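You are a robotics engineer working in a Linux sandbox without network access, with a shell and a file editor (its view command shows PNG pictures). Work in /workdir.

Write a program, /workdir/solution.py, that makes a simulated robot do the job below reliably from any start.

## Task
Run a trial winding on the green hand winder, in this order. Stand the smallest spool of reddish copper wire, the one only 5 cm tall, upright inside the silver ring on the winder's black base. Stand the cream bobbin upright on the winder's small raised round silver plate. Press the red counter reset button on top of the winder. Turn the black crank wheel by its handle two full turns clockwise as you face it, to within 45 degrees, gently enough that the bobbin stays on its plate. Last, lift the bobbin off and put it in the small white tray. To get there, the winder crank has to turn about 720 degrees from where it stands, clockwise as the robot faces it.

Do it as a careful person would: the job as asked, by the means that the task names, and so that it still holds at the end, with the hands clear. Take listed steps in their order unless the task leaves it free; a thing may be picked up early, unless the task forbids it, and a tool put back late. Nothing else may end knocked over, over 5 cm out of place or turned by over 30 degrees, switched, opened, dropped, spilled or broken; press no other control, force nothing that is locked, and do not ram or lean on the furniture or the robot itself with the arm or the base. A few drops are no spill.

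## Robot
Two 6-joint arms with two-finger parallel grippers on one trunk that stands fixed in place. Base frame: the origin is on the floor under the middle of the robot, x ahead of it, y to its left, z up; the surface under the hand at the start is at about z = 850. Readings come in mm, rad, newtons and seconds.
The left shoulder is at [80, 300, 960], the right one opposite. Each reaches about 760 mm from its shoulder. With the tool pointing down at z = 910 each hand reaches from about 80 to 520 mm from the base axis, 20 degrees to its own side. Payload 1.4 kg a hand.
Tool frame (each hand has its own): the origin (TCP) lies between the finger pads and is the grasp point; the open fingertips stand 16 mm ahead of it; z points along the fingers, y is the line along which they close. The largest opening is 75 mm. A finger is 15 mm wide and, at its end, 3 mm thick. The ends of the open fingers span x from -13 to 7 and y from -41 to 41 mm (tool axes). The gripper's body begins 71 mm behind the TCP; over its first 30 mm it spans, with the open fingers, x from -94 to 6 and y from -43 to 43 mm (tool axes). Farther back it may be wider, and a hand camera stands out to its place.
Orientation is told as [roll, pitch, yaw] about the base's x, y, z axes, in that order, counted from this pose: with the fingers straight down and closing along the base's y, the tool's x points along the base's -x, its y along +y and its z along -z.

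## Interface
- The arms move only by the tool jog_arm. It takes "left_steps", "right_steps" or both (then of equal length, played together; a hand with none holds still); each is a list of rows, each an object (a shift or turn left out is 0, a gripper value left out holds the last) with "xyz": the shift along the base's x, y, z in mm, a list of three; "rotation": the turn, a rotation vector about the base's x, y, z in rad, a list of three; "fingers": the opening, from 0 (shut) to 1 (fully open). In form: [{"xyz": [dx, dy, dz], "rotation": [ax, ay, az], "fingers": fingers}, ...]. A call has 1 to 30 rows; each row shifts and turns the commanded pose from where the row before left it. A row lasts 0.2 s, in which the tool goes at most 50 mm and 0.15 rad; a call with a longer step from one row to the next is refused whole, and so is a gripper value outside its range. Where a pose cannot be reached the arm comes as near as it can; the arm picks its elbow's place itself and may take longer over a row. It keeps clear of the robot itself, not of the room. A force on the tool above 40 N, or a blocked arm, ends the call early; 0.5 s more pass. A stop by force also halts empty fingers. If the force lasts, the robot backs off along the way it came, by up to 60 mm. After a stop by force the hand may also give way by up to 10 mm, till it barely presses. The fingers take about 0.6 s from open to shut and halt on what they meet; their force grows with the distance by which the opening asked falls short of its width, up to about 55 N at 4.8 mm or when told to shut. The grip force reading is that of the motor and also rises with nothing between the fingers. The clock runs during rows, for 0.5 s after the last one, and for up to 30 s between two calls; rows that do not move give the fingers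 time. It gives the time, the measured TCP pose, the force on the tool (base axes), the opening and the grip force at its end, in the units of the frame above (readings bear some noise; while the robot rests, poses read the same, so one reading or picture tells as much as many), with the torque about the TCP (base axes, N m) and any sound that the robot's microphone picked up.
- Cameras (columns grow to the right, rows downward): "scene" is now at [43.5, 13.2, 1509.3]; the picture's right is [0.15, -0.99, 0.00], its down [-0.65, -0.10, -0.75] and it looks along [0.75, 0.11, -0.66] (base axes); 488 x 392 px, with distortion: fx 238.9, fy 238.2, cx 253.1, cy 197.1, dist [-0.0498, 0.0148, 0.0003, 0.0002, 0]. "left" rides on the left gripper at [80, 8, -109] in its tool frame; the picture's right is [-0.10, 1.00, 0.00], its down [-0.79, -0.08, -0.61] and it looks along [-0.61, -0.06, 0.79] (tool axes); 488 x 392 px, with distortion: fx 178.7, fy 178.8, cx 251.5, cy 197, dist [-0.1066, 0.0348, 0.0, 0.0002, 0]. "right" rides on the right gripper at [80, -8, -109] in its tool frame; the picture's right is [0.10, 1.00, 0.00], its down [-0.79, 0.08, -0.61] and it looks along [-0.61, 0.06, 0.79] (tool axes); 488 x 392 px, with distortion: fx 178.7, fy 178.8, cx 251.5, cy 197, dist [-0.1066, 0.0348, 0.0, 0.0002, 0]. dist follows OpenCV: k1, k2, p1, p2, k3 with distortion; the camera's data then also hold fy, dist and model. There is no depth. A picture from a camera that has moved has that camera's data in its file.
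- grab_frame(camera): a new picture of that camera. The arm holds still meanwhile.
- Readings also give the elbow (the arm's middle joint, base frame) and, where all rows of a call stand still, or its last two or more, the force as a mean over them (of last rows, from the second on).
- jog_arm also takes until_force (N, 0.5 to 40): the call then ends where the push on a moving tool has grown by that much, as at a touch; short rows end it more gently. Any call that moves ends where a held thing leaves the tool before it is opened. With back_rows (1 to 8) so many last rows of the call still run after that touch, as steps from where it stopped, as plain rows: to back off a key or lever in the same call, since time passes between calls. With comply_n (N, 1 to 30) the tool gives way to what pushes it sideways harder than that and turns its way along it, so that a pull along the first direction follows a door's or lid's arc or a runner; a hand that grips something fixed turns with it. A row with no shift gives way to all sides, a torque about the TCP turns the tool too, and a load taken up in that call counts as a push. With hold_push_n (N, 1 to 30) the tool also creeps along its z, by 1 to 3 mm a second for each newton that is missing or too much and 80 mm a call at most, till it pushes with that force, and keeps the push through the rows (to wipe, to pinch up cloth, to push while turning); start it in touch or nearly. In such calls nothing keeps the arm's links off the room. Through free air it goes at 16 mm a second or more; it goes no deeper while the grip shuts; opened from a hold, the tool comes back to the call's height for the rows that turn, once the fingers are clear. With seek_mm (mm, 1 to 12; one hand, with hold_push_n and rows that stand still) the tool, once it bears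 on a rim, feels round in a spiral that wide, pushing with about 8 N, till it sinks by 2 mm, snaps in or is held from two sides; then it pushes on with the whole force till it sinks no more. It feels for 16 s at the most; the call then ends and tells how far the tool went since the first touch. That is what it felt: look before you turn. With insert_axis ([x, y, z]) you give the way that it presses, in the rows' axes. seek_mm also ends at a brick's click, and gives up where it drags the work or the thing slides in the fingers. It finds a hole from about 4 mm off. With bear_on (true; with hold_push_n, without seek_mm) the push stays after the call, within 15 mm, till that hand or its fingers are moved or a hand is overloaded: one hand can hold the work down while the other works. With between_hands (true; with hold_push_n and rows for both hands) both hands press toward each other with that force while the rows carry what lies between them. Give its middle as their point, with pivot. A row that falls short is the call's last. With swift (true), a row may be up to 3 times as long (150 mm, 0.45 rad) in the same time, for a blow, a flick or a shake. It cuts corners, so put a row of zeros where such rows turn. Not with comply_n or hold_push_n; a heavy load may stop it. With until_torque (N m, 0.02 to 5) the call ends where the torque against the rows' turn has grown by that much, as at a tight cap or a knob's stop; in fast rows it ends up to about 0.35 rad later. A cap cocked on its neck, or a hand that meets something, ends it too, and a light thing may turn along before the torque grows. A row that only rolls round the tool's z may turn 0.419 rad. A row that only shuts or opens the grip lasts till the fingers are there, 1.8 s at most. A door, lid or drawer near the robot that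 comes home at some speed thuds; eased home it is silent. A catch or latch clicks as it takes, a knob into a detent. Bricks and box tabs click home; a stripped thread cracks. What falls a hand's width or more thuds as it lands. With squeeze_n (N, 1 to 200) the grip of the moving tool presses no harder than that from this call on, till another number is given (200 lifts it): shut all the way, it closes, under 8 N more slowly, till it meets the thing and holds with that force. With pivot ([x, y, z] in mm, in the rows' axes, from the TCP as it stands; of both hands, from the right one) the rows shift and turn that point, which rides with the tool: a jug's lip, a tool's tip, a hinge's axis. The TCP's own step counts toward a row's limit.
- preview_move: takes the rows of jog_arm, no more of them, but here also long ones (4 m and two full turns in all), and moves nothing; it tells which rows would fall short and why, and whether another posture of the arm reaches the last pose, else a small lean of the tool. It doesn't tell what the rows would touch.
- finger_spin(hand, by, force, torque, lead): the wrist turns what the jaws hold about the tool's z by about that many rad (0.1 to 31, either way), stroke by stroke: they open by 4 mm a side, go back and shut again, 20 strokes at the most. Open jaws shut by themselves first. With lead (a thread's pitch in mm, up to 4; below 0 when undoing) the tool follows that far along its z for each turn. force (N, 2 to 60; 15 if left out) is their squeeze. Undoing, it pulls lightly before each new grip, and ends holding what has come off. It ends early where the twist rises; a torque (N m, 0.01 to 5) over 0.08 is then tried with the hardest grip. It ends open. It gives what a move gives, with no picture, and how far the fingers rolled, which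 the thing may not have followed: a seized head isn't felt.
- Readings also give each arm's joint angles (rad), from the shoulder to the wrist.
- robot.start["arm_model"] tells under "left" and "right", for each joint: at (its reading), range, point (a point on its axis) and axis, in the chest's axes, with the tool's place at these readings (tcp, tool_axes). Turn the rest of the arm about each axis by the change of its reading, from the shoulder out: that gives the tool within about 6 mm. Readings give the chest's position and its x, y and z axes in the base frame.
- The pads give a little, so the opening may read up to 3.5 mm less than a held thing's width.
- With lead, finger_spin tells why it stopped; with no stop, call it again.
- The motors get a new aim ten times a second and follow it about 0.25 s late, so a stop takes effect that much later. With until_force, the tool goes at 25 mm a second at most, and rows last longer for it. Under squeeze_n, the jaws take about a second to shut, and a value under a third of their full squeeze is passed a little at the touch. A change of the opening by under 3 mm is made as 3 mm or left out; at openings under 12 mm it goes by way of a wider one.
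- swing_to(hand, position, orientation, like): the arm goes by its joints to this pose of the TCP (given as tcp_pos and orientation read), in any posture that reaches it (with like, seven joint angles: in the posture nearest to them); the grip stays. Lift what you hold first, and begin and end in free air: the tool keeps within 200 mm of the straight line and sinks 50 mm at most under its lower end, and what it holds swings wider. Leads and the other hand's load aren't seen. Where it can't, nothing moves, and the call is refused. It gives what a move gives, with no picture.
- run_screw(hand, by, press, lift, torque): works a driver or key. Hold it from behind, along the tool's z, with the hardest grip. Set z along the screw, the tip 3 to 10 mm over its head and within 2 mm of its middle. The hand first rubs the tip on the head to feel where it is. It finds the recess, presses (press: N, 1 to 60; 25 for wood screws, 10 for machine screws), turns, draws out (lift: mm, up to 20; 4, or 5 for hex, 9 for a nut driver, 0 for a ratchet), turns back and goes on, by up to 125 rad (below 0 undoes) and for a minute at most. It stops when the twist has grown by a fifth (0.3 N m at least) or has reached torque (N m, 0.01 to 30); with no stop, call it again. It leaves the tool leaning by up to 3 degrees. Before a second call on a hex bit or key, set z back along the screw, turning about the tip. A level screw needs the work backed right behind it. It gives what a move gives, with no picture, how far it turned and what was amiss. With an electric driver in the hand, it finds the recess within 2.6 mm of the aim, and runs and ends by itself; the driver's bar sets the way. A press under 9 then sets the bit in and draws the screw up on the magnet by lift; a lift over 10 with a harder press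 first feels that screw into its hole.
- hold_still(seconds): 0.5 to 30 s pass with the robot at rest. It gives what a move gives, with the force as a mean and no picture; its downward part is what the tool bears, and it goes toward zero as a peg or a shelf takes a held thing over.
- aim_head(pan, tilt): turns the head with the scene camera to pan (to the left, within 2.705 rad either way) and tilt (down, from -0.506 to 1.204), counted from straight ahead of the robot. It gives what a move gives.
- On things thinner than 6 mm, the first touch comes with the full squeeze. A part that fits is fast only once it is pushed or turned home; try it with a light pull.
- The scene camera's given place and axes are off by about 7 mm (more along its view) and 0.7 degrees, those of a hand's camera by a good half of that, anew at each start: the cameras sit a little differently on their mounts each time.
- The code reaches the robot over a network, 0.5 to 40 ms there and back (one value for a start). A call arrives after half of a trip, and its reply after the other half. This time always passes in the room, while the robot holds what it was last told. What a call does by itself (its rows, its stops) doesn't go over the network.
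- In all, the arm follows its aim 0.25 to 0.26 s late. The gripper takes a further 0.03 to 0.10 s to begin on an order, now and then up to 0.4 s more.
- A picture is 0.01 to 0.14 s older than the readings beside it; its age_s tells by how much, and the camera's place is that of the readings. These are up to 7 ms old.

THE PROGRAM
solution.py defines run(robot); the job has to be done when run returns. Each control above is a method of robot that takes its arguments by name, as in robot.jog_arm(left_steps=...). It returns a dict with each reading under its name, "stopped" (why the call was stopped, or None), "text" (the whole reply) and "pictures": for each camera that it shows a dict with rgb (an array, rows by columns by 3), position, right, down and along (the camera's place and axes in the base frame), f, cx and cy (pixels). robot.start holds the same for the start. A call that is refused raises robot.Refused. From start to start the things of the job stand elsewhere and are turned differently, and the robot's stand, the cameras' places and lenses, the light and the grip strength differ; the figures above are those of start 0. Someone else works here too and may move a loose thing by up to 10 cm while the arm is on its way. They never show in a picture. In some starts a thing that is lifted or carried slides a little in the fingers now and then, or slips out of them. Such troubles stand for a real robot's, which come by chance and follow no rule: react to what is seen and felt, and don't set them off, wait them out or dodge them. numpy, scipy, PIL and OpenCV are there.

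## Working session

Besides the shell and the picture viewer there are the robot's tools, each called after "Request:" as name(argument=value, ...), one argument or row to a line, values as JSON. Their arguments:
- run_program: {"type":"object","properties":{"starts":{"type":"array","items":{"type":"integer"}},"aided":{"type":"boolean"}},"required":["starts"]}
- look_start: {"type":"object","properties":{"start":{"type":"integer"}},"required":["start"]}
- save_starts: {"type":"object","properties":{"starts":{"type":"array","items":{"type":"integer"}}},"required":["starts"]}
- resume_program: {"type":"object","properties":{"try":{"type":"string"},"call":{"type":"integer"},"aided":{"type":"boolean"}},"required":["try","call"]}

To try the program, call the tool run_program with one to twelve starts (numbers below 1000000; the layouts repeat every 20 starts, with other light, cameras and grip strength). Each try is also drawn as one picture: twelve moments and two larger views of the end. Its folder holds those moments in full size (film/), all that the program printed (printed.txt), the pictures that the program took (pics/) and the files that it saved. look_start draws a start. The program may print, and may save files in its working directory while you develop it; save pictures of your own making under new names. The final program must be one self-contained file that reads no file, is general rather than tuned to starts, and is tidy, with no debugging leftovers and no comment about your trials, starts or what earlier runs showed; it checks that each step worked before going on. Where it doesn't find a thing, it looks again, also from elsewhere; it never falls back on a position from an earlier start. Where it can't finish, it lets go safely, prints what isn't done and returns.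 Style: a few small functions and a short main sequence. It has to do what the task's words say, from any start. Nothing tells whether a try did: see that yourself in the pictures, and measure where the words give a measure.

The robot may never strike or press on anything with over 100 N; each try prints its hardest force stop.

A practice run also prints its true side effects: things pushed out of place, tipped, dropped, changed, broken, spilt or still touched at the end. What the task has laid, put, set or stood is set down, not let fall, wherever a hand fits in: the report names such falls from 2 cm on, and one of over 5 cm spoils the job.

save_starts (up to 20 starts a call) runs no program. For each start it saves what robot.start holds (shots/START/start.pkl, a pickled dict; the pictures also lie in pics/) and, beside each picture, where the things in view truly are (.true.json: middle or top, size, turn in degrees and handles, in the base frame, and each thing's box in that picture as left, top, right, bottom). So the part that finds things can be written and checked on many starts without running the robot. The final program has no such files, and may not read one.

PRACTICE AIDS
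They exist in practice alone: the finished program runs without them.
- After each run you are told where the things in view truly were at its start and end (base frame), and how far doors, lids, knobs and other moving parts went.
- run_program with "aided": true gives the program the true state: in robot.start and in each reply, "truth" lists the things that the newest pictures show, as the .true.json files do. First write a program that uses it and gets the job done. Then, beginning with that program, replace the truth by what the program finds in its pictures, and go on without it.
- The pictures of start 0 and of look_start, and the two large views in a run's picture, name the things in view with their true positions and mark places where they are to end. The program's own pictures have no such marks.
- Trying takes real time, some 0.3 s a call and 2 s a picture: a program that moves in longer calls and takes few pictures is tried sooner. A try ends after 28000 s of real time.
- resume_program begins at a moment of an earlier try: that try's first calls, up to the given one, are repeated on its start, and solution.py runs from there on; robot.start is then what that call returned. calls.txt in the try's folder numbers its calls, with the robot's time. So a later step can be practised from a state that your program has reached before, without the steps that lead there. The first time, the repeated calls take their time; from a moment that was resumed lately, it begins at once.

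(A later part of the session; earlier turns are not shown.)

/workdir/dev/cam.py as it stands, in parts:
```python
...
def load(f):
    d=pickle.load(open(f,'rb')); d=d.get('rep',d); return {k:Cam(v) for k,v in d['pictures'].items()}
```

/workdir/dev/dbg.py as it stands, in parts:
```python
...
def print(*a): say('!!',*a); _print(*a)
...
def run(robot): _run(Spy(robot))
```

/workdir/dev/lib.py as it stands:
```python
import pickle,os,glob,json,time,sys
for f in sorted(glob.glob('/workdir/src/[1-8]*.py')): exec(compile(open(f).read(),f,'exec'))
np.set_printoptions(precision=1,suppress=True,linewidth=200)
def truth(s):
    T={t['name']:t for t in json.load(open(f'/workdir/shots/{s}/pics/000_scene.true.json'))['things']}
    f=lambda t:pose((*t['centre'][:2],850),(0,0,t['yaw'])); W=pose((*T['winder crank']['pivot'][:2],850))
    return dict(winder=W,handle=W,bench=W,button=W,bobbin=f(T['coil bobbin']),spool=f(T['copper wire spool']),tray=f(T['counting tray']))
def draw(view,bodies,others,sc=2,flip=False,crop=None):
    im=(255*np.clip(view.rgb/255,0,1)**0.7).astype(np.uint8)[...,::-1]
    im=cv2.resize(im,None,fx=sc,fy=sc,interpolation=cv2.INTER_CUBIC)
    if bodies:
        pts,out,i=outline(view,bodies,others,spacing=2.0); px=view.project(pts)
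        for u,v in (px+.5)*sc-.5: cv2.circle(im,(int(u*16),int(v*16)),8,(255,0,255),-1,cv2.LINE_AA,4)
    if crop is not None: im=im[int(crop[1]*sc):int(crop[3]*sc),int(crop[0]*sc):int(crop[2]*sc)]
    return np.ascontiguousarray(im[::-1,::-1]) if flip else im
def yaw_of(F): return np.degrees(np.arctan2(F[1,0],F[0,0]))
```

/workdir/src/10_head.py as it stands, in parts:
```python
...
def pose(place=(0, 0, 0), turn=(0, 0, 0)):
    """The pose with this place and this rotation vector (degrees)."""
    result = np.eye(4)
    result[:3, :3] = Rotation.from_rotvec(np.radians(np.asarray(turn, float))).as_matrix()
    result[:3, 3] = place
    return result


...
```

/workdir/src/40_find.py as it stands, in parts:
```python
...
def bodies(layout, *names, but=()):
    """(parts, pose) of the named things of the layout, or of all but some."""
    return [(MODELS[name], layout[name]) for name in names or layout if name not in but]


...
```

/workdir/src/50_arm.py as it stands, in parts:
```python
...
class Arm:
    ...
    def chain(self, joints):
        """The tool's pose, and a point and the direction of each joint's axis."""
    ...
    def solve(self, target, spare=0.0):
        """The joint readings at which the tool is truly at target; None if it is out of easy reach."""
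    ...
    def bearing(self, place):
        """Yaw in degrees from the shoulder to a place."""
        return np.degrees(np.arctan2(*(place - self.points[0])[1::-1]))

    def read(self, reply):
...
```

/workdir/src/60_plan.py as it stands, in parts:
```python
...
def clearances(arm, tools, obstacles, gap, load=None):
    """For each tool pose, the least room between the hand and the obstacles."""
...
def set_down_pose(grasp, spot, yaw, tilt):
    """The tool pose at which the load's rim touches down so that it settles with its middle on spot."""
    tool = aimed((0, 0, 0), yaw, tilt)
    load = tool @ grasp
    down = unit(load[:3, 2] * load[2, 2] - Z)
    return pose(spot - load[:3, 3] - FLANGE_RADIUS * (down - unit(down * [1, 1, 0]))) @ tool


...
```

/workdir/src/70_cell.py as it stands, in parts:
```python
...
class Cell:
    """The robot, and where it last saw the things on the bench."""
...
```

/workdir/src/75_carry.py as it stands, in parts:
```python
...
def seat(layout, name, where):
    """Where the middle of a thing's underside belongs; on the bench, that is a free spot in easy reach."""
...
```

```bash
cd /workdir; cat >> dev/lib.py <<'EOF'
class R: pass
def restore(run,n):
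    "Cell at the look or head dump n of a run"
    d=f'/workdir/runs/{run}/'; s=int(run.split('start')[1])%20
    r=R(); r.start=pickle.load(open(f'/workdir/shots/{s}/start.pkl','rb')); c=Cell(r)
    hs=sorted(glob.glob(d+'head*.pkl')); h=min(hs,key=lambda f:abs(int(f[-7:-4])-n)); h=pickle.load(open(h,'rb'))
    for a,(j,b,o,g,l) in zip(c.arms,h['arms']): a.joints,a.bias,a.offset,a.gap,a.load=j,b,o,g,l; a.calibrated=True; a.reading=a.chain(j)[0]
    c.layout=h['layout']
    if os.path.exists(d+'look%03d.pkl'%n):
        k=pickle.load(open(d+'look%03d.pkl'%n,'rb')); a=c.arms[k['side']=='left']; c.layout=k['layout']; a.load,a.gap,a.mount=k['load'],k['gap'],k['mount']; a.joints=a.solve(k['tool'],-.2); a.reading=a.chain(a.joints)[0]
    return c
EOF
cat > /tmp/t.py <<'EOF'
exec(open('/workdir/dev/lib.py').read())
c=restore('020_start18',79); a=c.arms[0]; L=c.layout; print(np.degrees(a.bias),a.offset, L['tray'][:3,3],L['bobbin'][:3,3],seat(L,'spool','ring'))
g=a.load[1]; level=np.degrees(np.arctan2(-g[2,2],-g[0,2])); spot=seat(L,'spool','ring')
print('yaw ',*['%7d'%y for y in range(-60,73,12)])
for tilt in range(36,92,4):
    o='%3d'%tilt
    for y in range(-60,73,12):
        t=set_down_pose(g,spot,y+a.bearing(spot),tilt); j=a.solve(pose(30*Z)@t,-.15)
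        o+=' %3.0f/%3s'%(clearances(a,[t],bodies(L,but=['spool']),75)[0],'-' if j is None else '%.1f'%j[2])
    print(o)
EOF
python3 /tmp/t.py
```

```text
[ 0.1 -0.5 -0.3 -3.  -0.2  1.7] [-18.3  -1.9  -0.2] [ 520.6 -226.9  850.2] [596.4 -98.  850. ] [ 740.  -181.4  862. ]
yaw      -60     -48     -36     -24     -12       0      12      24      36      48      60      72
 36  27/  -  27/  -  27/  -  27/  -  23/  -  21/  -  24/  -  27/  -  27/  -  27/  -  27/  -  27/  -
 40  26/  -  26/  -  26/  -  26/  -  26/  -  26/  -  26/  -  26/  -  26/  -  26/  -  26/  -  26/  -
 44  25/  -  25/  -  25/  -  25/  -  25/  -  25/  -  25/  -  25/  -  25/  -  25/  -  25/  -  25/  -
 48  15/  -  15/  -  15/  -  15/  -  24/  -  24/  -  24/  -  24/  -  24/  -  24/  -  24/  -  24/  -
 52   7/  -   4/  -   4/  -  13/  -  13/  -  13/  -  13/  -  13/  -  23/  -  23/  -  23/  -  23/  -
 56   6/  -  -8/  -  -8/  -  11/  -   1/  -   1/  -   1/  -   1/  -  22/  -  22/  -  22/  -  22/  -
 60   5/  - -19/  - -15/  -   9/  -  -3/  - -10/  - -10/  -  -1/  -  13/  -  21/  -  21/  -  21/  -
 64   3/  - -11/  - -11/  -   8/  -  -5/0.7 -11/0.7 -12/0.7  -1/  -   8/  -  15/  -  15/  -  15/  -
 68  -5/  -  -9/  -  -5/  -   7/0.7  -6/0.9 -13/0.9 -13/0.9  -1/0.7   7/  -   7/  -   7/  -   7/  -
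 72 -13/  -  -9/  -  -9/0.5  -1/0.9  -6/1.1 -13/1.1 -14/1.1  -1/0.9  -1/0.5  -1/  -  -1/  -  -1/  -
 76 -17/  - -14/  - -14/0.8 -10/1.0 -10/1.2 -13/1.2 -14/1.2 -10/1.0 -10/0.7 -10/  - -10/  - -10/  -
 80 -18/  - -18/  - -18/0.9 -18/1.1 -18/1.3 -18/1.3 -18/1.3 -18/1.1 -18/0.9 -18/  - -18/  - -18/  -
 84 -26/  - -26/0.5 -26/1.0 -26/1.2 -26/1.4 -26/1.4 -26/1.4 -26/1.2 -26/1.0 -26/0.5 -26/  - -26/  -
 88 -34/  - -34/0.7 -34/1.1 -34/1.3 -34/1.4 -34/1.5 -34/1.4 -34/1.3 -34/1.1 -34/0.7 -34/  - -34/  -
```

```bash
cd /workdir; cat > /tmp/t.py <<'EOF'
exec(open('/workdir/dev/lib.py').read())
for run in sorted(glob.glob('/workdir/runs/020*')):
    hs=sorted(glob.glob(run+'/head*.pkl')); o=run[-7:]
    for f in (hs[1],hs[-1]):
        h=pickle.load(open(f,'rb')); j,b,off,g,l=h['arms'][0]; o+=' | %s %s'%(np.degrees(b),off)
    print(o,'W err',h['layout']['winder'][:2,3]-h['truth']['winder crank']['pivot'][:2],'%.1f'%yaw_of(h['layout']['winder']))
EOF
python3 /tmp/t.py
```

```text
start10 | [-0.2  0.4  0.4  2.9  1.4 -1.2] [11.3 -1.9 -0.5] | [-0.5  0.2  0.3  3.3  1.4 -0.5] [15.7 -6.3  0.8] W err [ 11.5 -10. ] -1.0
start11 | [-0.3 -0.3 -0.2 -0.2  0.1  3.8] [ -8.3 -12.9   0.8] | [-0.2 -0.1  0.  -0.6  0.3  3.9] [ -7.4 -12.   -1.5] W err [  4.6 -15.3] -0.5
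start12 | [ 0.4 -0.3 -0.2  0.3 -0.9 -3.3] [-15.1   2.3   1.3] | [ 0.3 -0.3 -0.2  1.  -0.2 -3. ] [-10.7   0.6   2. ] W err [-11.1   6.9] 0.3
start13 | [ 0.1 -0.  -0.1 -0.   0.2 -0.8] [-1.8  1.2  0.5] | [ 0.  -0.1 -0.3  0.1  0.1 -0.2] [-1.3  0.9  2.6] W err [4.6 1.9] 0.4
start14 | [-0.1 -0.1 -0.2 -0.5  0.4 -0.1] [-0.  -4.   1.2] | [ 0.  -0.  -0.3  0.7  0.8  0.3] [ 6.5 -4.1  3.6] W err [ 7.3 -1.1] 0.3
start15 | [-0.1  0.3  0.3  2.5 -3.2 -0.5] [12.9 -7.3  0.5] | [-0.2  0.2  0.1  3.6 -3.1 -0.2] [ 19.9 -10.7   3.2] W err [2.8 6.1] 0.9
start16 | [-0.2  0.2  0.2  0.2 -0.3  1.6] [ 6.2 -3.6 -1.4] | [-0.4 -0.  -0.1  1.9 -0.3  2.3] [17.  -5.4  2.3] W err [13.8 -1.4] 0.0
start17 | [ 0.1 -0.2 -0.  -0.4  2.5 -0.4] [-14.9  -1.2  -0.5] | [-0.  -0.3 -0.1  0.4  2.9  0.4] [-9.6 -1.7  0.9] W err [-3.5 -6.5] -0.2
start18 | [ 0.2 -0.5 -0.4 -2.8 -0.5  1.6] [-16.6  -0.6   0. ] | [ 0.1 -0.3 -0.  -4.1 -0.1  1.3] [-20.7  -4.1  -3.9] W err [2.1 4.1] -0.4
start19 | [ 0.6 -0.6 -0.6 -2.7 -0.7 -2.8] [-27.2   1.9   1.6] | [ 0.5 -0.4 -0.2 -3.5  0.2 -2.1] [-26.6   2.4  -1.3] W err [-9.8  9.9] -0.2
```

```bash
cd /workdir; wc -l src/*; cat dev/build.sh; cat src/10_head.py src/20_models.py src/30_view.py
```

```text
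   45 src/10_head.py
  105 src/20_models.py
  198 src/30_view.py
  119 src/40_find.py
  255 src/50_arm.py
  118 src/60_plan.py
  139 src/70_cell.py
  123 src/75_carry.py
  162 src/80_winder.py
   77 src/90_main.py
 1341 total
#!/bin/bash
cd /workdir; cat src/[1-9]*.py "$@" > solution.py; python3 -m py_compile solution.py && wc -l solution.py
"""Run a trial winding on the green hand winder.

Things are found by fitting the outlines of simple solid models to the pictures. The head camera
gives the layout; a hand's own camera guides each grasp and set-down, because the arms' readings
are a few degrees off. Lengths are in mm, poses are 4 x 4 matrices in the base frame.
"""
import copy
import itertools

import cv2
import numpy as np
from scipy.ndimage import gaussian_filter1d, map_coordinates
from scipy.spatial import ConvexHull
from scipy.spatial.transform import Rotation

X, Y, Z = np.eye(3)
BENCH = 850.0


# ---------------------------------------------------------------- poses

def pose(place=(0, 0, 0), turn=(0, 0, 0)):
    """The pose with this place and this rotation vector (degrees)."""
    result = np.eye(4)
    result[:3, :3] = Rotation.from_rotvec(np.radians(np.asarray(turn, float))).as_matrix()
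    result[:3, 3] = place
    return result


def apply(frame, points):
    return np.asarray(points, float) @ frame[:3, :3].T + frame[:3, 3]


def inverse(frame):
    return np.linalg.inv(frame)


def turn_of(frame):
    return np.degrees(Rotation.from_matrix(frame[:3, :3]).as_rotvec())


def unit(vectors):
    return vectors / np.maximum(np.linalg.norm(vectors, axis=-1, keepdims=True), 1e-9)


# ---------------------------------------------------------------- models

COLOURS = {"wall": (195, 195, 195), "wood": (160, 118, 68), "green": (68, 82, 68),
           "black": (33, 33, 34), "floor": (85, 80, 78), "silver": (145, 145, 145), "cream": (245, 237, 213),
           "red": (110, 43, 36), "copper": (140, 62, 36), "white": (205, 205, 201), "hidden": (0, 0, 0)}
SIDE_LIGHT = 0.6    # the brightness of an upright face, as a share of a level one's
LIGHT_DOUBT = 0.3   # the share by which shadows and lamps may change a brightness


class Solid:
    """A convex, evenly coloured part, given by its corners."""

    def __init__(self, colour, corners):
        hull = ConvexHull(np.array(corners, float))
        self.colour = list(COLOURS).index(colour)
        self.planes, face = np.unique(hull.equations.round(6) + 0.0, axis=0, return_inverse=True)
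        edges = [(np.delete(hull.simplices[i], k), (face[i], face[j]))
                 for i, row in enumerate(hull.neighbors) for k, j in enumerate(row)
                 if i < j and face[i] != face[j]]
        self.ends = hull.points[np.array([edge[0] for edge in edges])]
        self.faces = np.array([edge[1] for edge in edges])
        self.middle = hull.points.mean(0)

    def outline(self, eye):
        """End points of the edges that bound the part as seen from eye."""
        facing = self.planes[:, :3] @ eye + self.planes[:, 3] > 0
        return self.ends[facing[self.faces[:, 0]] != facing[self.faces[:, 1]]]

    def depth(self, eye, rays):
        """How far each ray from eye goes till it meets the part, and the normal of the face that it meets."""
        slope = rays @ self.planes[:, :3].T
        reach = -(self.planes[:, :3] @ eye + self.planes[:, 3]) / np.where(slope == 0, 1e-12, slope)
        enter = np.where(slope < 0, reach, 0)
        face, enter = enter.argmax(1), enter.max(1)
        leave = np.where(slope >= 0, reach, np.inf).min(1)
        return np.where(enter < leave, enter, np.inf), self.planes[face, :3]

    def distance(self, points):
        """A lower bound of each point's distance from the part; below 0 inside."""
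        return (points @ self.planes[:, :3].T + self.planes[:, 3]).max(-1)


def box(colour, xs, ys, zs, bevel=0.0):
    """A box; the bevel takes off its upright and upper edges."""
    corners = np.array(list(itertools.product(xs, ys, zs)), float)
    inward = bevel * np.sign(corners.mean(0) - corners)
    inward[:, 2] = np.minimum(inward[:, 2], 0)
    return Solid(colour, np.vstack([corners + inward * (1 - axis) for axis in (X, Y, Z)]))


def rod(colour, start, end, radius, sides=32):
    axis = unit(np.subtract(end, start, dtype=float))
    across = unit(np.cross(axis, Y))
    angles = np.linspace(0, 2 * np.pi, sides, endpoint=False)[:, None]
    circle = radius * (np.cos(angles) * across + np.sin(angles) * np.cross(axis, across))
    return Solid(colour, np.vstack([circle + start, circle + end]))


def disc(colour, radius, low, high, at=(0, 0)):
    return rod(colour, (*at[:2], low), (*at[:2], high), radius)


def hoop(colour, radii, low, high, at):
    """A flat ring, as a list of convex pieces."""
    return [Solid(colour, [(at[0] + radius * np.cos(angle), at[1] + radius * np.sin(angle), z)
                           for radius in radii for z in (low, high) for angle in np.radians(first + np.arange(0, 37, 12))])
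            for first in range(0, 360, 36)]


# The winder's frame lies on the bench under the middle of the housing's front, x to the back.
RING, PLATE, BUTTON = np.array([90, -335, 12.0]), np.array([80, -170, 62.0]), np.array([50, -55, 201.0])
HUB, CRANK_RADIUS, HANDLE_RADIUS = np.array([0, 0, 95.0]), 55.0, 9.0
WINDER = [box("black", (-9, 189), (-419, 99), (0, 12)),
          box("green", (0, 160), (-90, 90), (12, 190), bevel=12),
          box("green", (35, 127), (-220, -85), (12, 50), bevel=5),
          disc("silver", 38, 53.5, 62, PLATE), *hoop("silver", (34, 38), 62, 66, PLATE),
          disc("silver", 64, 23, 24, RING), disc("black", 55, 12, 24.1, RING),
          rod("black", HUB - 29.5 * X, HUB - 18 * X, 67),
          disc("hidden", 6, 12, 135, (150, -245))]
HANDLE = [rod("black", HUB - CRANK_RADIUS * Y - 94 * X, HUB - CRANK_RADIUS * Y - 29 * X, HANDLE_RADIUS, 16)]
BENCH_TOP = [box("wood", (-320, 435), (-1500, 620), (-30, 0)),
             box("floor", (-2000, 435), (-3000, 3000), (-BENCH - 10, -BENCH))]

# Loose things have their frame in the middle of their underside.
FLANGE_RADIUS, TRAY_FLOOR = 27.5, 8.0
HEIGHTS = {"spool": 50.0, "bobbin": 44.0, "tray": 35.0}
WEIGHTS = {"spool": 5.0, "bobbin": 0.0}     # N, as far as the arm feels them
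MODELS = {
    "winder": WINDER, "handle": HANDLE, "bench": BENCH_TOP, "button": [disc("red", 7.5, 185, 201, BUTTON)],
    "spool": [disc("black", 27.5, 0, 6), disc("red", 24, 6, 44), disc("black", 27.5, 44, 50)],
    "bobbin": [disc("cream", 27.5, 0, 4), disc("cream", 15, 4, 40), disc("cream", 27.5, 40, 44)],
    "tray": [box("white", (-72, 72), (-57, 57), (0, TRAY_FLOOR))]
    + [box("white", (63 * side, 72 * side), (-57, 57), (0, 35)) for side in (-1, 1)]
    + [box("white", (-72, 72), (48 * side, 57 * side), (0, 35)) for side in (-1, 1)]}
WOUND_BOBBIN = MODELS["bobbin"][::2] + [disc("copper", 17.3, 4, 40)]


def hand_model(gap):
    """What a hand hides of its own camera's picture, in the tool frame."""
    finger = [(-14, -2, 19), (11, -2, 19), (-14, 5, 19), (11, 5, 19), (17, -2, -75), (17, 30, -75),
              (17, 30, -55), (-90, -2, -75), (-90, 30, -75)]
    return ([box("hidden", (-97, 20), (-50, 50), (-200, -62))]
            + [Solid("hidden", (np.array(finger) + gap / 2 * Y) * [1, side, 1]) for side in (-1, 1)])


# ---------------------------------------------------------------- pictures

def features(rgb):
    """Brightness and two colour differences."""
    return np.asarray(rgb, np.float32) @ np.array([[1 / 3, 2, 1], [1 / 3, -2, 1], [1 / 3, 0, -2]], np.float32)


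def balanced(rgb):
    """The picture with its pale grey areas made neutral and of the wall's brightness."""
    rgb = rgb.astype(np.float32)
    high, low = rgb.max(2), rgb.min(2)
    pale = rgb[(low > 0.72 * high) & (high > 110) & (high < 252)]
    if len(pale) < 500:
        return rgb
    grey = np.median(pale, axis=0)
    gains = 1 + (grey.mean() / grey - 1) * np.clip((255 - low[..., None]) / 30, 0, 1)
    return rgb * gains.astype(np.float32) * np.float32(np.sqrt(COLOURS["wall"][0] / grey.mean()))


class View:
    """A picture with its camera."""

    def __init__(self, picture):
        self.rgb = balanced(picture["rgb"])
        self.image = cv2.GaussianBlur(features(self.rgb), (0, 0), 0.5)
        left, _, right = np.linalg.svd(np.array([picture[k] for k in ("right", "down", "along")]).T)
        self.pose = pose(picture["position"])
        self.pose[:3, :3] = left @ right
        self.focal = np.array([picture["f"], picture.get("fy", picture["f"])])
        self.centre = np.array([picture["cx"], picture["cy"]])
        self.dist = np.array(picture.get("dist", np.zeros(5)), float)
        self.shades, self.hiding = features(list(COLOURS.values())), []

    @property
    def eye(self):
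        return self.pose[:3, 3]

    def project(self, points):
        local = (points - self.eye) @ self.pose[:3, :3]
        flat = local[..., :2] / np.maximum(local[..., 2:], 1.0)
        square = np.minimum((flat ** 2).sum(-1, keepdims=True), 9.0)
        k1, k2, p1, p2, k3 = self.dist
        skew = np.array([p2, p1])
        gain = 1 + square * (k1 + square * (k2 + square * k3)) + 2 * (flat @ skew)[..., None]
        return (flat * gain + square * skew) * self.focal + self.centre

    def rays(self, pixels):
        flat = ((np.asarray(pixels, float) - self.centre) / self.focal).reshape(-1, 1, 2)
        flat = cv2.undistortPointsIter(flat, np.eye(3), self.dist, None, None, (3, 30, 1e-7))[:, 0]
        return unit(np.c_[flat, np.ones(len(flat))]) @ self.pose[:3, :3].T

    def at_height(self, pixels, height):
        rays = self.rays(pixels)
        return self.eye + rays * ((height - self.eye[2]) / np.minimum(rays[:, 2:], -1e-3))

    def shows(self, pixels, margin=3):
        return ((pixels > margin) & (pixels < np.array(self.rgb.shape[1::-1]) - 1 - margin)).all(-1)

    def sample(self, pixels):
        where = [pixels[..., 1], pixels[..., 0]]
        return np.stack([map_coordinates(self.image[..., c], where, order=1, mode="nearest")
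                         for c in range(3)], -1)

    def learn(self, scene):
        """Take the colours of the large surfaces from the picture, and light the small ones like the bench."""
        pixels = np.mgrid[4:self.rgb.shape[1]:10, 4:self.rgb.shape[0]:10].reshape(2, -1).T
        _, colours, light = cast(self.eye, self.rays(pixels), scene)
        seen = self.sample(pixels) / light
        large = {colour: np.median(seen[colours == colour], axis=0) for colour in range(4)
                 if (colours == colour).sum() > 25}
        self.shades *= np.clip(large.get(1, self.shades[1])[0] / self.shades[1, 0], 0.6, 1.3)
        for colour, shade in large.items():
            self.shades[colour] = (3 * shade + self.shades[colour]) / 4


def cast(eye, rays, bodies):
    """Distance, colour number and lighting of what each ray meets first; bodies are (parts, pose) pairs."""
    nearest, colour, light = np.full(len(rays), np.inf), np.zeros(len(rays), int), np.ones((len(rays), 3))
    for parts, frame in bodies:
        local_eye, local_rays = apply(inverse(frame), eye), rays @ frame[:3, :3]
        for part in parts:
            depth, normals = part.depth(local_eye, local_rays)
            met = depth < nearest
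            nearest[met], colour[met] = depth[met], part.colour
            light[met, 0] = SIDE_LIGHT + (1 - SIDE_LIGHT) * np.maximum(normals[met] @ frame[2, :3], 0)
    return nearest, colour, light


def outline(view, bodies, others, spacing=2.5):
    """The visible outlines of bodies.

    Gives points, outward steps of one pixel, and the change of colour inward with the doubt about its brightness.
    """
    ends, middles = [], []
    for parts, frame in bodies:
        for part in parts:
            ends.append(apply(frame, part.outline(apply(inverse(frame), view.eye))))
            middles.append(np.tile(apply(frame, part.middle), (len(ends[-1]), 1)))
    ends, middles = np.concatenate(ends), np.concatenate(middles)
    sights = unit(ends - view.eye)
    run = np.r_[0, np.cumsum(np.linalg.norm(sights[:, 0] - sights[:, 1], axis=1) * view.focal[0] + 1e-6)]
    edge, share = np.divmod(np.interp(np.arange(0.5, run[-1], spacing), run, np.arange(len(run))), 1)
    edge = edge.astype(int)
    along = ends[edge, 1] - ends[edge, 0]
    points = ends[edge, 0] + share[:, None] * along
    distance = np.linalg.norm(points - view.eye, axis=1)
    out = unit(np.cross(points - view.eye, along))
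    out *= (np.sign(((points - middles[edge]) * out).sum(1)) * distance / view.focal[0])[:, None]
    scene = bodies + others
    depth, inner, inner_light = cast(view.eye, unit(points - 0.2 * out - view.eye), scene)
    _, outer, outer_light = cast(view.eye, unit(points + 1.2 * out - view.eye), scene)
    hidden = list(COLOURS).index("hidden")
    keep = ((depth > distance - 6) & (inner != outer) & (inner != hidden) & (outer != hidden)
            & ((points - view.eye) @ view.pose[:3, 2] > 20) & view.shows(view.project(points)))
    inner, outer = (view.shades[inner] * inner_light)[keep], (view.shades[outer] * outer_light)[keep]
    return points[keep], out[keep], np.c_[inner - outer, LIGHT_DOUBT * np.maximum(inner, outer)[:, 0]]


def likeness(step, expected):
    """How well (0 to 1) a change of colour across an edge matches the expected one, and its size that way."""
    expected, doubt = expected[..., :3], expected[..., 3:] * X
    expected = expected + np.clip(step - expected, -doubt, doubt)
    size = np.linalg.norm(expected, axis=-1) + 1e-6
    along = (step * expected).sum(-1) / size
    aligned = np.clip(along / (np.linalg.norm(step, axis=-1) + 6), 0, 1)
    return aligned ** 2 * np.tanh(np.maximum(along, 0) / (0.3 * size + 8)), along


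def edge_offsets(view, pixels, normals, expected, reach):
    """For each outline point: how far along its normal the picture's edge lies, and how clear it is."""
    offsets = np.arange(-reach - 1, reach + 1.1, 0.5)
    profile = view.sample(pixels[:, None] + offsets[:, None] * normals[:, None])
    step = -5 * gaussian_filter1d(profile, 1.2, axis=1, order=1, mode="nearest")
    match, strength = likeness(step, expected[:, None])
    peak = (strength[:, 1:-1] >= strength[:, :-2]) & (strength[:, 1:-1] > strength[:, 2:])
    merit = peak * match[:, 1:-1] / (1 + (offsets[1:-1] / (reach + 1)) ** 2)
    rows, best = np.arange(len(pixels)), merit.argmax(1) + 1
    before, top, after = (strength[rows, best + k] for k in (-1, 0, 1))
    fine = np.clip(0.5 * (after - before) / np.maximum(2 * top - before - after, 1e-6), -0.5, 0.5)
    return offsets[best] + 0.5 * fine, merit[rows, best - 1]


def freedoms(centre, shift, turn):
    """Ways in which a body may be off, as twists of the likely size: shifts (mm), turns about centre (degrees)."""
    shifts = [np.r_[size * axis, 0, 0, 0] for size, axis in zip(np.broadcast_to(shift, 3), (X, Y, Z))]
    turns = [np.r_[np.cross(centre, size * axis), size * axis]
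             for size, axis in zip(np.radians(np.broadcast_to(turn, 3)), (X, Y, Z))]
    return np.array(shifts + turns)


def twisted(twist):
    """The rigid motion that a twist (shift of the origin, rotation vector in rad) generates."""
    shift, turn = twist[:3], twist[3:]
    return pose(shift + np.cross(turn, shift) / 2 + np.cross(turn, np.cross(turn, shift)) / 6, np.degrees(turn))


def best_shift(view, pixels, normals, expected, reach):
    """The shift of the whole outline in the picture, up to reach pixels, that fits best."""
    span = np.arange(-reach, reach + 1, 2.0)
    shifts = np.array([s for s in itertools.product(span, span) if np.hypot(*s) <= reach + 1])
    few = slice(None, None, 1 + len(pixels) // 150)
    spots = pixels[few] + shifts[:, None]
    step = view.sample(spots - 2 * normals[few]) - view.sample(spots + 2 * normals[few])
    merit = likeness(step, expected[few])[0].mean(1) * (1 - 0.15 * (shifts ** 2).sum(1) / reach ** 2)
    return shifts[merit.argmax()]


def fit(view, bodies, others, free, search=0, reaches=(7, 5, 4, 3, 2, 2, 1.5)):
    """Move bodies within the freedoms till their outlines lie on the picture's edges.

    Gives the motion, the share of the outline that was found (0 to 1) and its length in pixels.
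    """
    amounts, score, length = np.zeros(len(free)), 0.0, 0.0
    for reach in ((0,) if search else ()) + tuple(reaches):
        motion = twisted(amounts @ free)
        points, out, expected = outline(view, [(parts, motion @ frame) for parts, frame in bodies], others)
        if len(points) < 8:
            return np.eye(4), 0.0, 0.0
        pixels = view.project(points)
        along = unit(view.project(points + 0.2 * np.cross(unit(points - view.eye), out)) - pixels)
        normals = along[:, ::-1] * [1, -1]
        normals *= np.sign(((view.project(points + out) - pixels) * normals).sum(1))[:, None]
        if reach:
            offset, clear = edge_offsets(view, pixels, normals, expected, reach)
        else:
            offset, clear = normals @ best_shift(view, pixels, normals, expected, search), np.ones(len(pixels))
        slope = np.array([((view.project(points + 0.01 * (way[:3] + np.cross(way[3:], points))) - pixels)
                           * normals).sum(1) * 100 for way in free]).T
        change, tolerance = np.zeros(len(free)), 0.35 * (reach or search)
        for _ in range(4):
            weight = clear / (1 + ((offset - slope @ change) / tolerance) ** 2) / (4 * tolerance ** 2)
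            change = np.linalg.solve(slope.T * weight @ slope + np.eye(len(free)), slope.T * weight @ offset - amounts)
        amounts += change
        score = float(np.mean(clear * np.exp(-0.5 * (offset - slope @ change) ** 2)))
        length = 2.5 * len(points)
    return twisted(amounts @ free), score, length
```

```bash
cd /workdir; cat src/40_find.py src/50_arm.py
```

```text
# ---------------------------------------------------------------- finding things

def bodies(layout, *names, but=()):
    """(parts, pose) of the named things of the layout, or of all but some."""
    return [(MODELS[name], layout[name]) for name in names or layout if name not in but]


def flat(frame, height):
    """The upright pose at this height that is nearest to frame."""
    return pose((*frame[:2, 3], height), Z * np.degrees(np.arctan2(frame[1, 0], frame[0, 0])))


def patches(view, colour, height, radii):
    """Places, taken at this height, of the patches of a colour whose half width lies within radii."""
    red, green, blue = np.moveaxis(cv2.GaussianBlur(view.rgb, (0, 0), 0.7), 2, 0)
    high, low = np.maximum(red, np.maximum(green, blue)), np.minimum(red, np.minimum(green, blue))
    mask = {"green": (green > 1.06 * red + 1) & (green > 1.05 * blue + 1) & (green > 25) & (green < 190),
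            "red": red > 1.25 * (green + blue) + 15,
            "pale": (low > 0.77 * high) & (high > 90)}[colour]
    inside = cv2.GaussianBlur(cv2.distanceTransform(mask.astype(np.uint8), cv2.DIST_L2, 5), (0, 0), 1.0)
    rows, columns = np.nonzero((inside > 0.8) & (inside == cv2.dilate(inside, np.ones((9, 9)))))
    if not len(rows):
        return []
    places = view.at_height(np.c_[columns, rows], height)
    radius = inside[rows, columns] * np.linalg.norm(places - view.eye, axis=1) / view.focal[0]
    keep = (radius > radii[0]) & (radius < radii[1]) & (np.abs(places[:, :2] - [520, 0]) < [280, 700]).all(1)
    return places[keep][np.argsort(-radius[keep])][:14]


def find_winder(view):
    """The winder's pose from a head picture, or None."""
    best, best_score = None, 0.33
    for place, yaw in itertools.product(patches(view, "green", BENCH + 185, (20, 120))[:4], (0, -15, 15)):
        frame = pose((*place[:2], BENCH), yaw * Z) @ pose((-70, 0, 0))
        for search in (16, 6):
            motion, score, _ = fit(view, [(WINDER, frame)], [(BENCH_TOP, frame)],
                                   freedoms(frame[:3, 3], (25, 25, 6), (1, 1, 8)), search)
            frame = flat(motion @ frame, BENCH)
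        if score > best_score:
            best, best_score = frame, score
        if best_score > 0.5:
            break
    return best


def rest_height(layout, place, name):
    """The height of what lies under this place."""
    winder, tray = apply(inverse(layout["winder"]), place), layout.get("tray")
    if name == "tray":
        return BENCH
    if tray is not None and (np.abs(apply(inverse(tray), place)[:2]) < [63, 48]).all():
        return BENCH + TRAY_FLOOR
    if np.linalg.norm((winder - PLATE)[:2]) < 30:
        return BENCH + PLATE[2]
    if np.linalg.norm((winder - RING)[:2]) < 55:
        return BENCH + RING[2]
    return 2000 - cast(np.r_[place[:2], 2000], -Z[None], [(WINDER[:3], layout["winder"])])[0].clip(0, 2000 - BENCH)[0]


def middle(name, frame):
    return apply(frame, HEIGHTS[name] / 2 * Z)


def lean(frame):
    """Degrees between a thing's axis and the vertical."""
    return np.degrees(np.arccos(min(abs(frame[2, 2]), 1.0)))


def refit(view, layout, name, frame, others, shift, turn, search):
    """Pose, score and outline length of a loose thing, fitted from a guess."""
    others, free = bodies(layout, but=[name]) + others, freedoms(middle(name, frame), shift, turn)
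    looks = [MODELS[name]] + [WOUND_BOBBIN] * (name == "bobbin")
    motion, score, length = max((fit(view, [(parts, frame)], others, free, search) for parts in looks),
                                key=lambda found: found[1])
    return motion @ frame, score, length


def resting(layout, name, place, yaw, lying):
    """The pose of a thing that stands, or lies on its side, with its middle over place."""
    frame = pose((*place[:2], rest_height(layout, place, name)), yaw * Z)
    return frame @ pose((-HEIGHTS[name] / 2, 0, FLANGE_RADIUS), 90 * Y) if lying else frame


def guesses(view, layout, name):
    """Poses in which the thing might stand, from the patches of its colour."""
    colour, level, radii = {"spool": ("red", 25, (3, 26)), "bobbin": ("pale", 40, (7, 34)),
                            "tray": ("pale", 15, (22, 75))}[name]
    for place in patches(view, colour, BENCH + level, radii):
        for _ in range(2):
            place = view.at_height(view.project(place[None]), rest_height(layout, place, name) + level)[0]
        if name == "spool":
            place = place + 15 * unit((place - view.eye) * [1, 1, 0])
        for yaw in range(0, 180, 30) if name == "tray" else (0,):
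            yield resting(layout, name, place, yaw, False)


def confirm(view, layout, name, frame):
    """The pose near frame in which a loose thing may rest, and how well it shows there."""
    centre, lying = middle(name, frame), lean(frame) > 45
    frame = resting(layout, name, centre, np.degrees(np.arctan2(*frame[1::-1, 2 if lying else 0])), lying)
    size = view.focal[0] / np.linalg.norm(centre - view.eye)
    frame, score, length = refit(view, layout, name, frame, view.hiding, (15, 15, 1),
                                 (0.3, 0.3, 15 if lying or name == "tray" else 0), min(round(22 * size), 30))
    return frame, score * min(1.0, length / (size * (350 if name == "tray" else 130)))


def find(view, layout, name, frames):
    """The best pose of a loose thing, standing or lying, near any of these poses, and its score."""
    found = sorted((confirm(view, layout, name, frame) for frame in frames), key=lambda pair: -pair[1])
    for (frame, _), yaw in itertools.product(found[:2 * (name != "tray")], range(0, 180, 30)):
        frame, score = confirm(view, layout, name, resting(layout, name, middle(name, frame), yaw, True))
        found.append((frame, 0.92 * score))
    return max(found, key=lambda pair: pair[1], default=(None, 0.0))


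def in_sight(view, layout, name):
    """Whether the arms leave most of a thing free to be seen."""
    corners = np.concatenate([apply(layout[name], part.ends[:, 0]) for part in MODELS[name]])
    return np.isinf(cast(view.eye, unit(corners - view.eye), view.hiding)[0]).mean() > 0.7
# ---------------------------------------------------------------- arms

FULL_GAP = 75.0
FINGERTIPS = np.array([(7.5, -38.5, 15.5), (7.5, 38.5, 15.5)])
PINCH = np.array([-3.5, 0, 3])                          # the middle of the pads' ends
FINGERS_DOWN = pose(turn=180 * Y)
TURNING = [0, 1, 3, 4, 5, 6]
JOINT_PLAY = np.array([3, 11, 8, 7, 3, 2]) / 1000       # rad by which a moving joint trails its aim
JOINT_GIVE = np.array([0, 9, 18, 72, 72, 72]) / 1e6     # rad by which a joint yields to 1 N mm
JOINT_PACE = np.array([6, 5, 6, 10, 10, 14]) / 100      # rad a row; faster joints trail more
JOINT_DOUBT = np.radians([0.5, 0.5, 0.7, 2.0, 2.0, 2.0])  # likely error of a joint's reading


class Trouble(Exception):
    """A step did not go as it should."""


def aimed(place, yaw, tilt):
    """A tool pose with level jaws whose fingers lean by tilt from straight down toward yaw."""
    return pose(place, yaw * Z) @ pose(turn=-tilt * Y) @ FINGERS_DOWN


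def between(start, end, step):
    """Poses from start (left out) to end, at most step mm and a matching turn apart."""
    shift, turn = (end - start)[:3, 3], turn_of(end @ inverse(start))
    count = int(max(np.linalg.norm(shift) / step, np.linalg.norm(turn) / (0.2 * step))) + 1
    return [pose(start[:3, 3] + share * shift, share * turn) @ pose(turn=turn_of(start))
            for share in np.arange(1, count + 1) / count]


def difference(frame, origin):
    """Shift (mm) and rotation vector (rad) from origin to frame."""
    return np.r_[(frame - origin)[:3, 3], np.radians(turn_of(frame @ inverse(origin)))]


def stepped(frame, step):
    """The pose after a shift (mm) and a turn (rad) about its own origin."""
    result = pose(turn=np.degrees(step[3:])) @ frame
    result[:3, 3] = frame[:3, 3] + step[:3]
    return result


class Arm:
    """One arm. Its poses are true ones: the readings, corrected by what its camera has seen."""

    def __init__(self, robot, side):
        self.robot, self.side = robot, side
        self.outward = 1 if side == "left" else -1
        model, chest = robot.start["arm_model"][side], pose(robot.start["chest position"])
        chest[:3, :3] = np.array(robot.start["chest axes"]).T
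        self.zero, self.limits = np.array(model["at"])[TURNING], np.array(model["range"])[TURNING]
        self.points = apply(chest, model["point"])[TURNING]
        self.axes = unit(np.array(model["axis"])[TURNING] @ chest[:3, :3].T)
        self.home = pose(apply(chest, model["tcp"]))
        self.home[:3, :3] = Rotation.from_matrix(chest[:3, :3] @ np.array(model["tool_axes"]).T).as_matrix()
        self.bias, self.offset, self.heading = np.zeros(6), np.zeros(3), np.zeros(6)
        self.mount, self.load, self.calibrated, self.clicked = None, None, False, False
        self.read(robot.start)
        self.command = self.reading

    def chain(self, joints):
        """The tool's pose, and a point and the direction of each joint's axis."""
        frame, points, axes = np.eye(4), [], []
        for point, axis, turn in zip(self.points, self.axes, joints - self.zero):
            points.append(apply(frame, point))
            axes.append(frame[:3, :3] @ axis)
            swing = np.eye(4)
            swing[:3, :3] = cv2.Rodrigues(axis * turn)[0]
            swing[:3, 3] = point - swing[:3, :3] @ point
            frame = frame @ swing
        return frame @ self.home, np.array(points), np.array(axes)

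    def invert(self, target, joints):
        """Joint angles near the given ones for a pose of the chain, or None."""
        stretched = 0
        for _ in range(25):
            frame, points, axes = self.chain(joints)
            error = difference(target, frame) * [1, 1, 1, 200, 200, 200]
            if np.abs(error).max() < 0.02:
                return joints
            slope = np.c_[np.cross(axes, frame[:3, 3] - points), 200 * axes]
            change = np.linalg.solve(slope @ slope.T + 4 * np.eye(6), slope @ error)
            joints = joints + change / max(1.0, np.abs(change).max() / 0.4)
            stretched += joints[2] < 0.3
            joints[2] = max(joints[2], 0.3)
            if stretched > 3:
                break
        return None

    def solve(self, target, spare=0.0):
        """The joint readings at which the tool is truly at target; None if it is out of easy reach."""
        yaw = self.outward * np.radians(self.bearing(target[:3, 3]))
        joints = self.invert(pose(-self.offset) @ target, np.array([-yaw, 0.6, 1.4, 0, np.pi / 2, 0]))
        if joints is None:
            return None
        joints = joints - self.bias
        room = np.minimum(joints - self.limits[:, 0], self.limits[:, 1] - joints)
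        return joints if room.min() > 0.02 + spare / 3 and 0.45 + spare < joints[2] < 2.7 - spare else None

    def bearing(self, place):
        """Yaw in degrees from the shoulder to a place."""
        return np.degrees(np.arctan2(*(place - self.points[0])[1::-1]))

    def read(self, reply):
        read = {key[len(self.side) + 1:]: value for key, value in reply.items() if key.startswith(self.side)}
        self.reading = pose(read["tcp_pos"], np.degrees(Rotation.from_euler("xyz", read["orientation"]).as_rotvec()))
        self.reading = self.reading @ FINGERS_DOWN
        self.gap, self.force = read["finger_gap"], np.array(read["force"])
        self.clicked |= "click" in str(reply.get("heard"))
        joints = np.array(read["joint angles"])[TURNING]
        exact = self.invert(self.reading, joints)
        self.joints = joints if exact is None else exact
        return reply

    @property
    def tool(self):
        return pose(self.offset) @ self.chain(self.joints + self.bias)[0]

    @property
    def lead(self):
        """How far the commanded pose lies beyond the one reached: the soft arm pushes in proportion."""
        return difference(self.command, self.reading)

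    @property
    def weight(self):
        return WEIGHTS[self.load[0]] if self.load else 0.0

    def bearing_up(self, joints):
        """The joint angles to command so that the load's weight pulls the arm down to the given ones."""
        tool, points, axes = self.chain(joints)
        return joints + JOINT_GIVE * (np.cross(tool[:3, 3] - points, self.weight * Z) * axes).sum(1)

    @property
    def sag(self):
        """The lead that it takes to carry the load."""
        return difference(self.chain(self.bearing_up(self.joints))[0], self.reading)

    def jog(self, steps, **options):
        """Send steps (shift and turn), a row each; gives why the call stopped early, or None."""
        for first in range(0, len(steps), 30):
            rows = [{"xyz": step[:3].tolist(), "rotation": step[3:].tolist()} for step in steps[first:first + 30]]
            reply = self.read(self.robot.jog_arm(**{self.side + "_steps": rows}, **options))
            if reply["stopped"]:
                self.command, self.heading = self.reading, np.zeros(6)
                return reply["stopped"]
            for step in steps[first:first + 30]:
                self.command = stepped(self.command, step)
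        return None

    def relax(self, lead):
        """Stop pushing: take the command back till it leads the hand by no more than it did in free air."""
        path = [self.command] + between(self.command, stepped(self.reading, lead), 15)
        self.jog([difference(b, a) for a, b in zip(path, path[1:])])

    def follow(self, path, **options):
        """Go through the poses, a row each. A joint that turns back is first given its play."""
        mark, before, steps = self.joints, self.joints, []
        last = self.chain(self.bearing_up(self.joints) + self.heading * JOINT_PLAY)[0]
        for target in path:
            joints = self.solve(target, spare=-0.05)
            if joints is None:
                raise Trouble(f"the {self.side} hand can't reach {target[:3, 3].round()}")
            moved = np.abs(joints - mark) > JOINT_PLAY / 3
            self.heading, mark = np.where(moved, np.sign(joints - mark), self.heading), np.where(moved, joints, mark)
            aim = self.chain(self.bearing_up(joints) + self.heading * JOINT_PLAY)[0]
            step = difference(aim, last)
            count = 1 + int(max(np.linalg.norm(step[:3]) / 48, np.linalg.norm(step[3:]) / 0.14,
                                *np.abs(joints - before) / JOINT_PACE))
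            steps += [step / count] * count
            last, before = aim, joints
        return self.jog(steps, **options)

    def move(self, *targets, step=20):
        """Go straight from pose to pose. A stop is trouble, unless a load's sag was taken for a block at the end."""
        ends = (self.tool,) + targets
        stopped = self.follow([frame for a, b in zip(ends, targets) for frame in between(a, b, step)])
        short = np.linalg.norm((targets[-1] - self.tool)[:3, 3])
        if stopped and not ("blocked" in stopped and short < 2 * self.sag[2]):
            raise Trouble(stopped)

    def settle(self, target, across, up, step=6):
        """Move to target, and take out what the joints' friction leaves till the hand is within so many mm."""
        for _ in range(5):
            if (np.abs(difference(target, self.tool)) < [across, across, up] + [0.025 + across / 100] * 3).all():
                return
            self.move(target, step=step)

    def grip(self, gap, **options):
        self.read(self.robot.jog_arm(**{self.side + "_steps": [{"fingers": min(gap / FULL_GAP, 1.0)}]}, **options))

    def links(self):
        """The arm as it hides things from the head camera."""
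        _, points, _ = self.chain(self.joints)
        spine = [points[1], points[2], points[3], apply(self.tool, (-44, 0, -75))]
        return [([rod("hidden", a, b, 55, 8) for a, b in zip(spine, spine[1:])], np.eye(4)),
                ([rod("hidden", (0, 0, -118), (100, 0, -112), 22, 8)], self.tool)] + self.in_view()

    def in_view(self):
        """The hand and its load, as they hide things from its own camera."""
        held = [(MODELS[self.load[0]], self.tool @ self.load[1])] if self.load else []
        return [(hand_model(self.gap), self.tool)] + held

    def picture(self):
        self.read(self.robot.hold_still(seconds=0.5))
        view = View(self.robot.grab_frame(camera=self.side)["pictures"][self.side])
        if self.mount is None:
            self.mount = inverse(self.reading) @ view.pose
        view.pose = self.tool @ self.mount
        return view

    def look(self, layout, search=14, doubt=0.6):
        """Take a picture and correct the tool's pose by where the winder shows in it."""
        view = self.picture()
        view.learn(bodies(layout) + self.in_view())
        _, points, axes = self.chain(self.joints + self.bias)
        joints = np.c_[np.cross(points + self.offset, axes), axes]
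        free = doubt * np.vstack([JOINT_DOUBT[:, None] * joints, np.diag([8, 8, 4, 0, 0, 0])[:3]])
        motion, view.score, length = fit(view, bodies(layout, "winder"),
                                         bodies(layout, but=["winder"]) + self.in_view(), free, search)
        if view.score < 0.25 or length < 150:
            view.score = 0.0
            return view
        true = inverse(motion) @ self.tool
        for _ in range(2):
            error = difference(true, self.tool)
            amounts = np.linalg.pinv(free.T) @ np.r_[error[:3] - np.cross(error[3:], true[:3, 3]), error[3:]]
            self.bias += doubt * JOINT_DOUBT * amounts[:6]
            self.offset += doubt * np.array([8, 8, 4]) * amounts[6:]
        view.pose = self.tool @ self.mount
        return view

    def check_mount(self):
        """Set the camera's place on the hand by the open fingertips; tells whether they showed against the wall."""
        view = self.picture()
        view.pose = self.mount
        rays = view.rays([fingertip(view, guess) for guess in view.project(FINGERTIPS)])
        across = np.eye(3) - rays[:, :, None] * rays[:, None, :]
        eye = np.linalg.solve(across.sum(0), np.einsum("nij,nj->i", across, FINGERTIPS))
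        miss = np.einsum("nij,nj->ni", across, FINGERTIPS - eye)
        if np.linalg.norm(eye - view.eye) > 25 or np.linalg.norm(miss) > 2:
            return False
        self.mount = pose(eye - view.eye) @ self.mount
        return True


def fingertip(view, guess):
    """The pixel of the dark finger's point near guess; the fingers point up in a hand's picture."""
    column, row = np.round(guess).astype(int) - [14, 16]
    patch = cv2.resize(view.image[row:row + 33, column:column + 29, 0], None, fx=4, fy=4)
    dark = patch < (np.percentile(patch, 3) + np.median(patch[:24])) / 2
    labels = cv2.connectedComponents(dark.astype(np.uint8))[1]
    rows, columns = np.nonzero(labels == np.bincount(labels[-1][dark[-1]], minlength=1).argmax())
    return (np.array([columns[rows < rows.min() + 6].mean(), rows.min()]) + 0.5) / 4 - 0.5 + [column, row]
```

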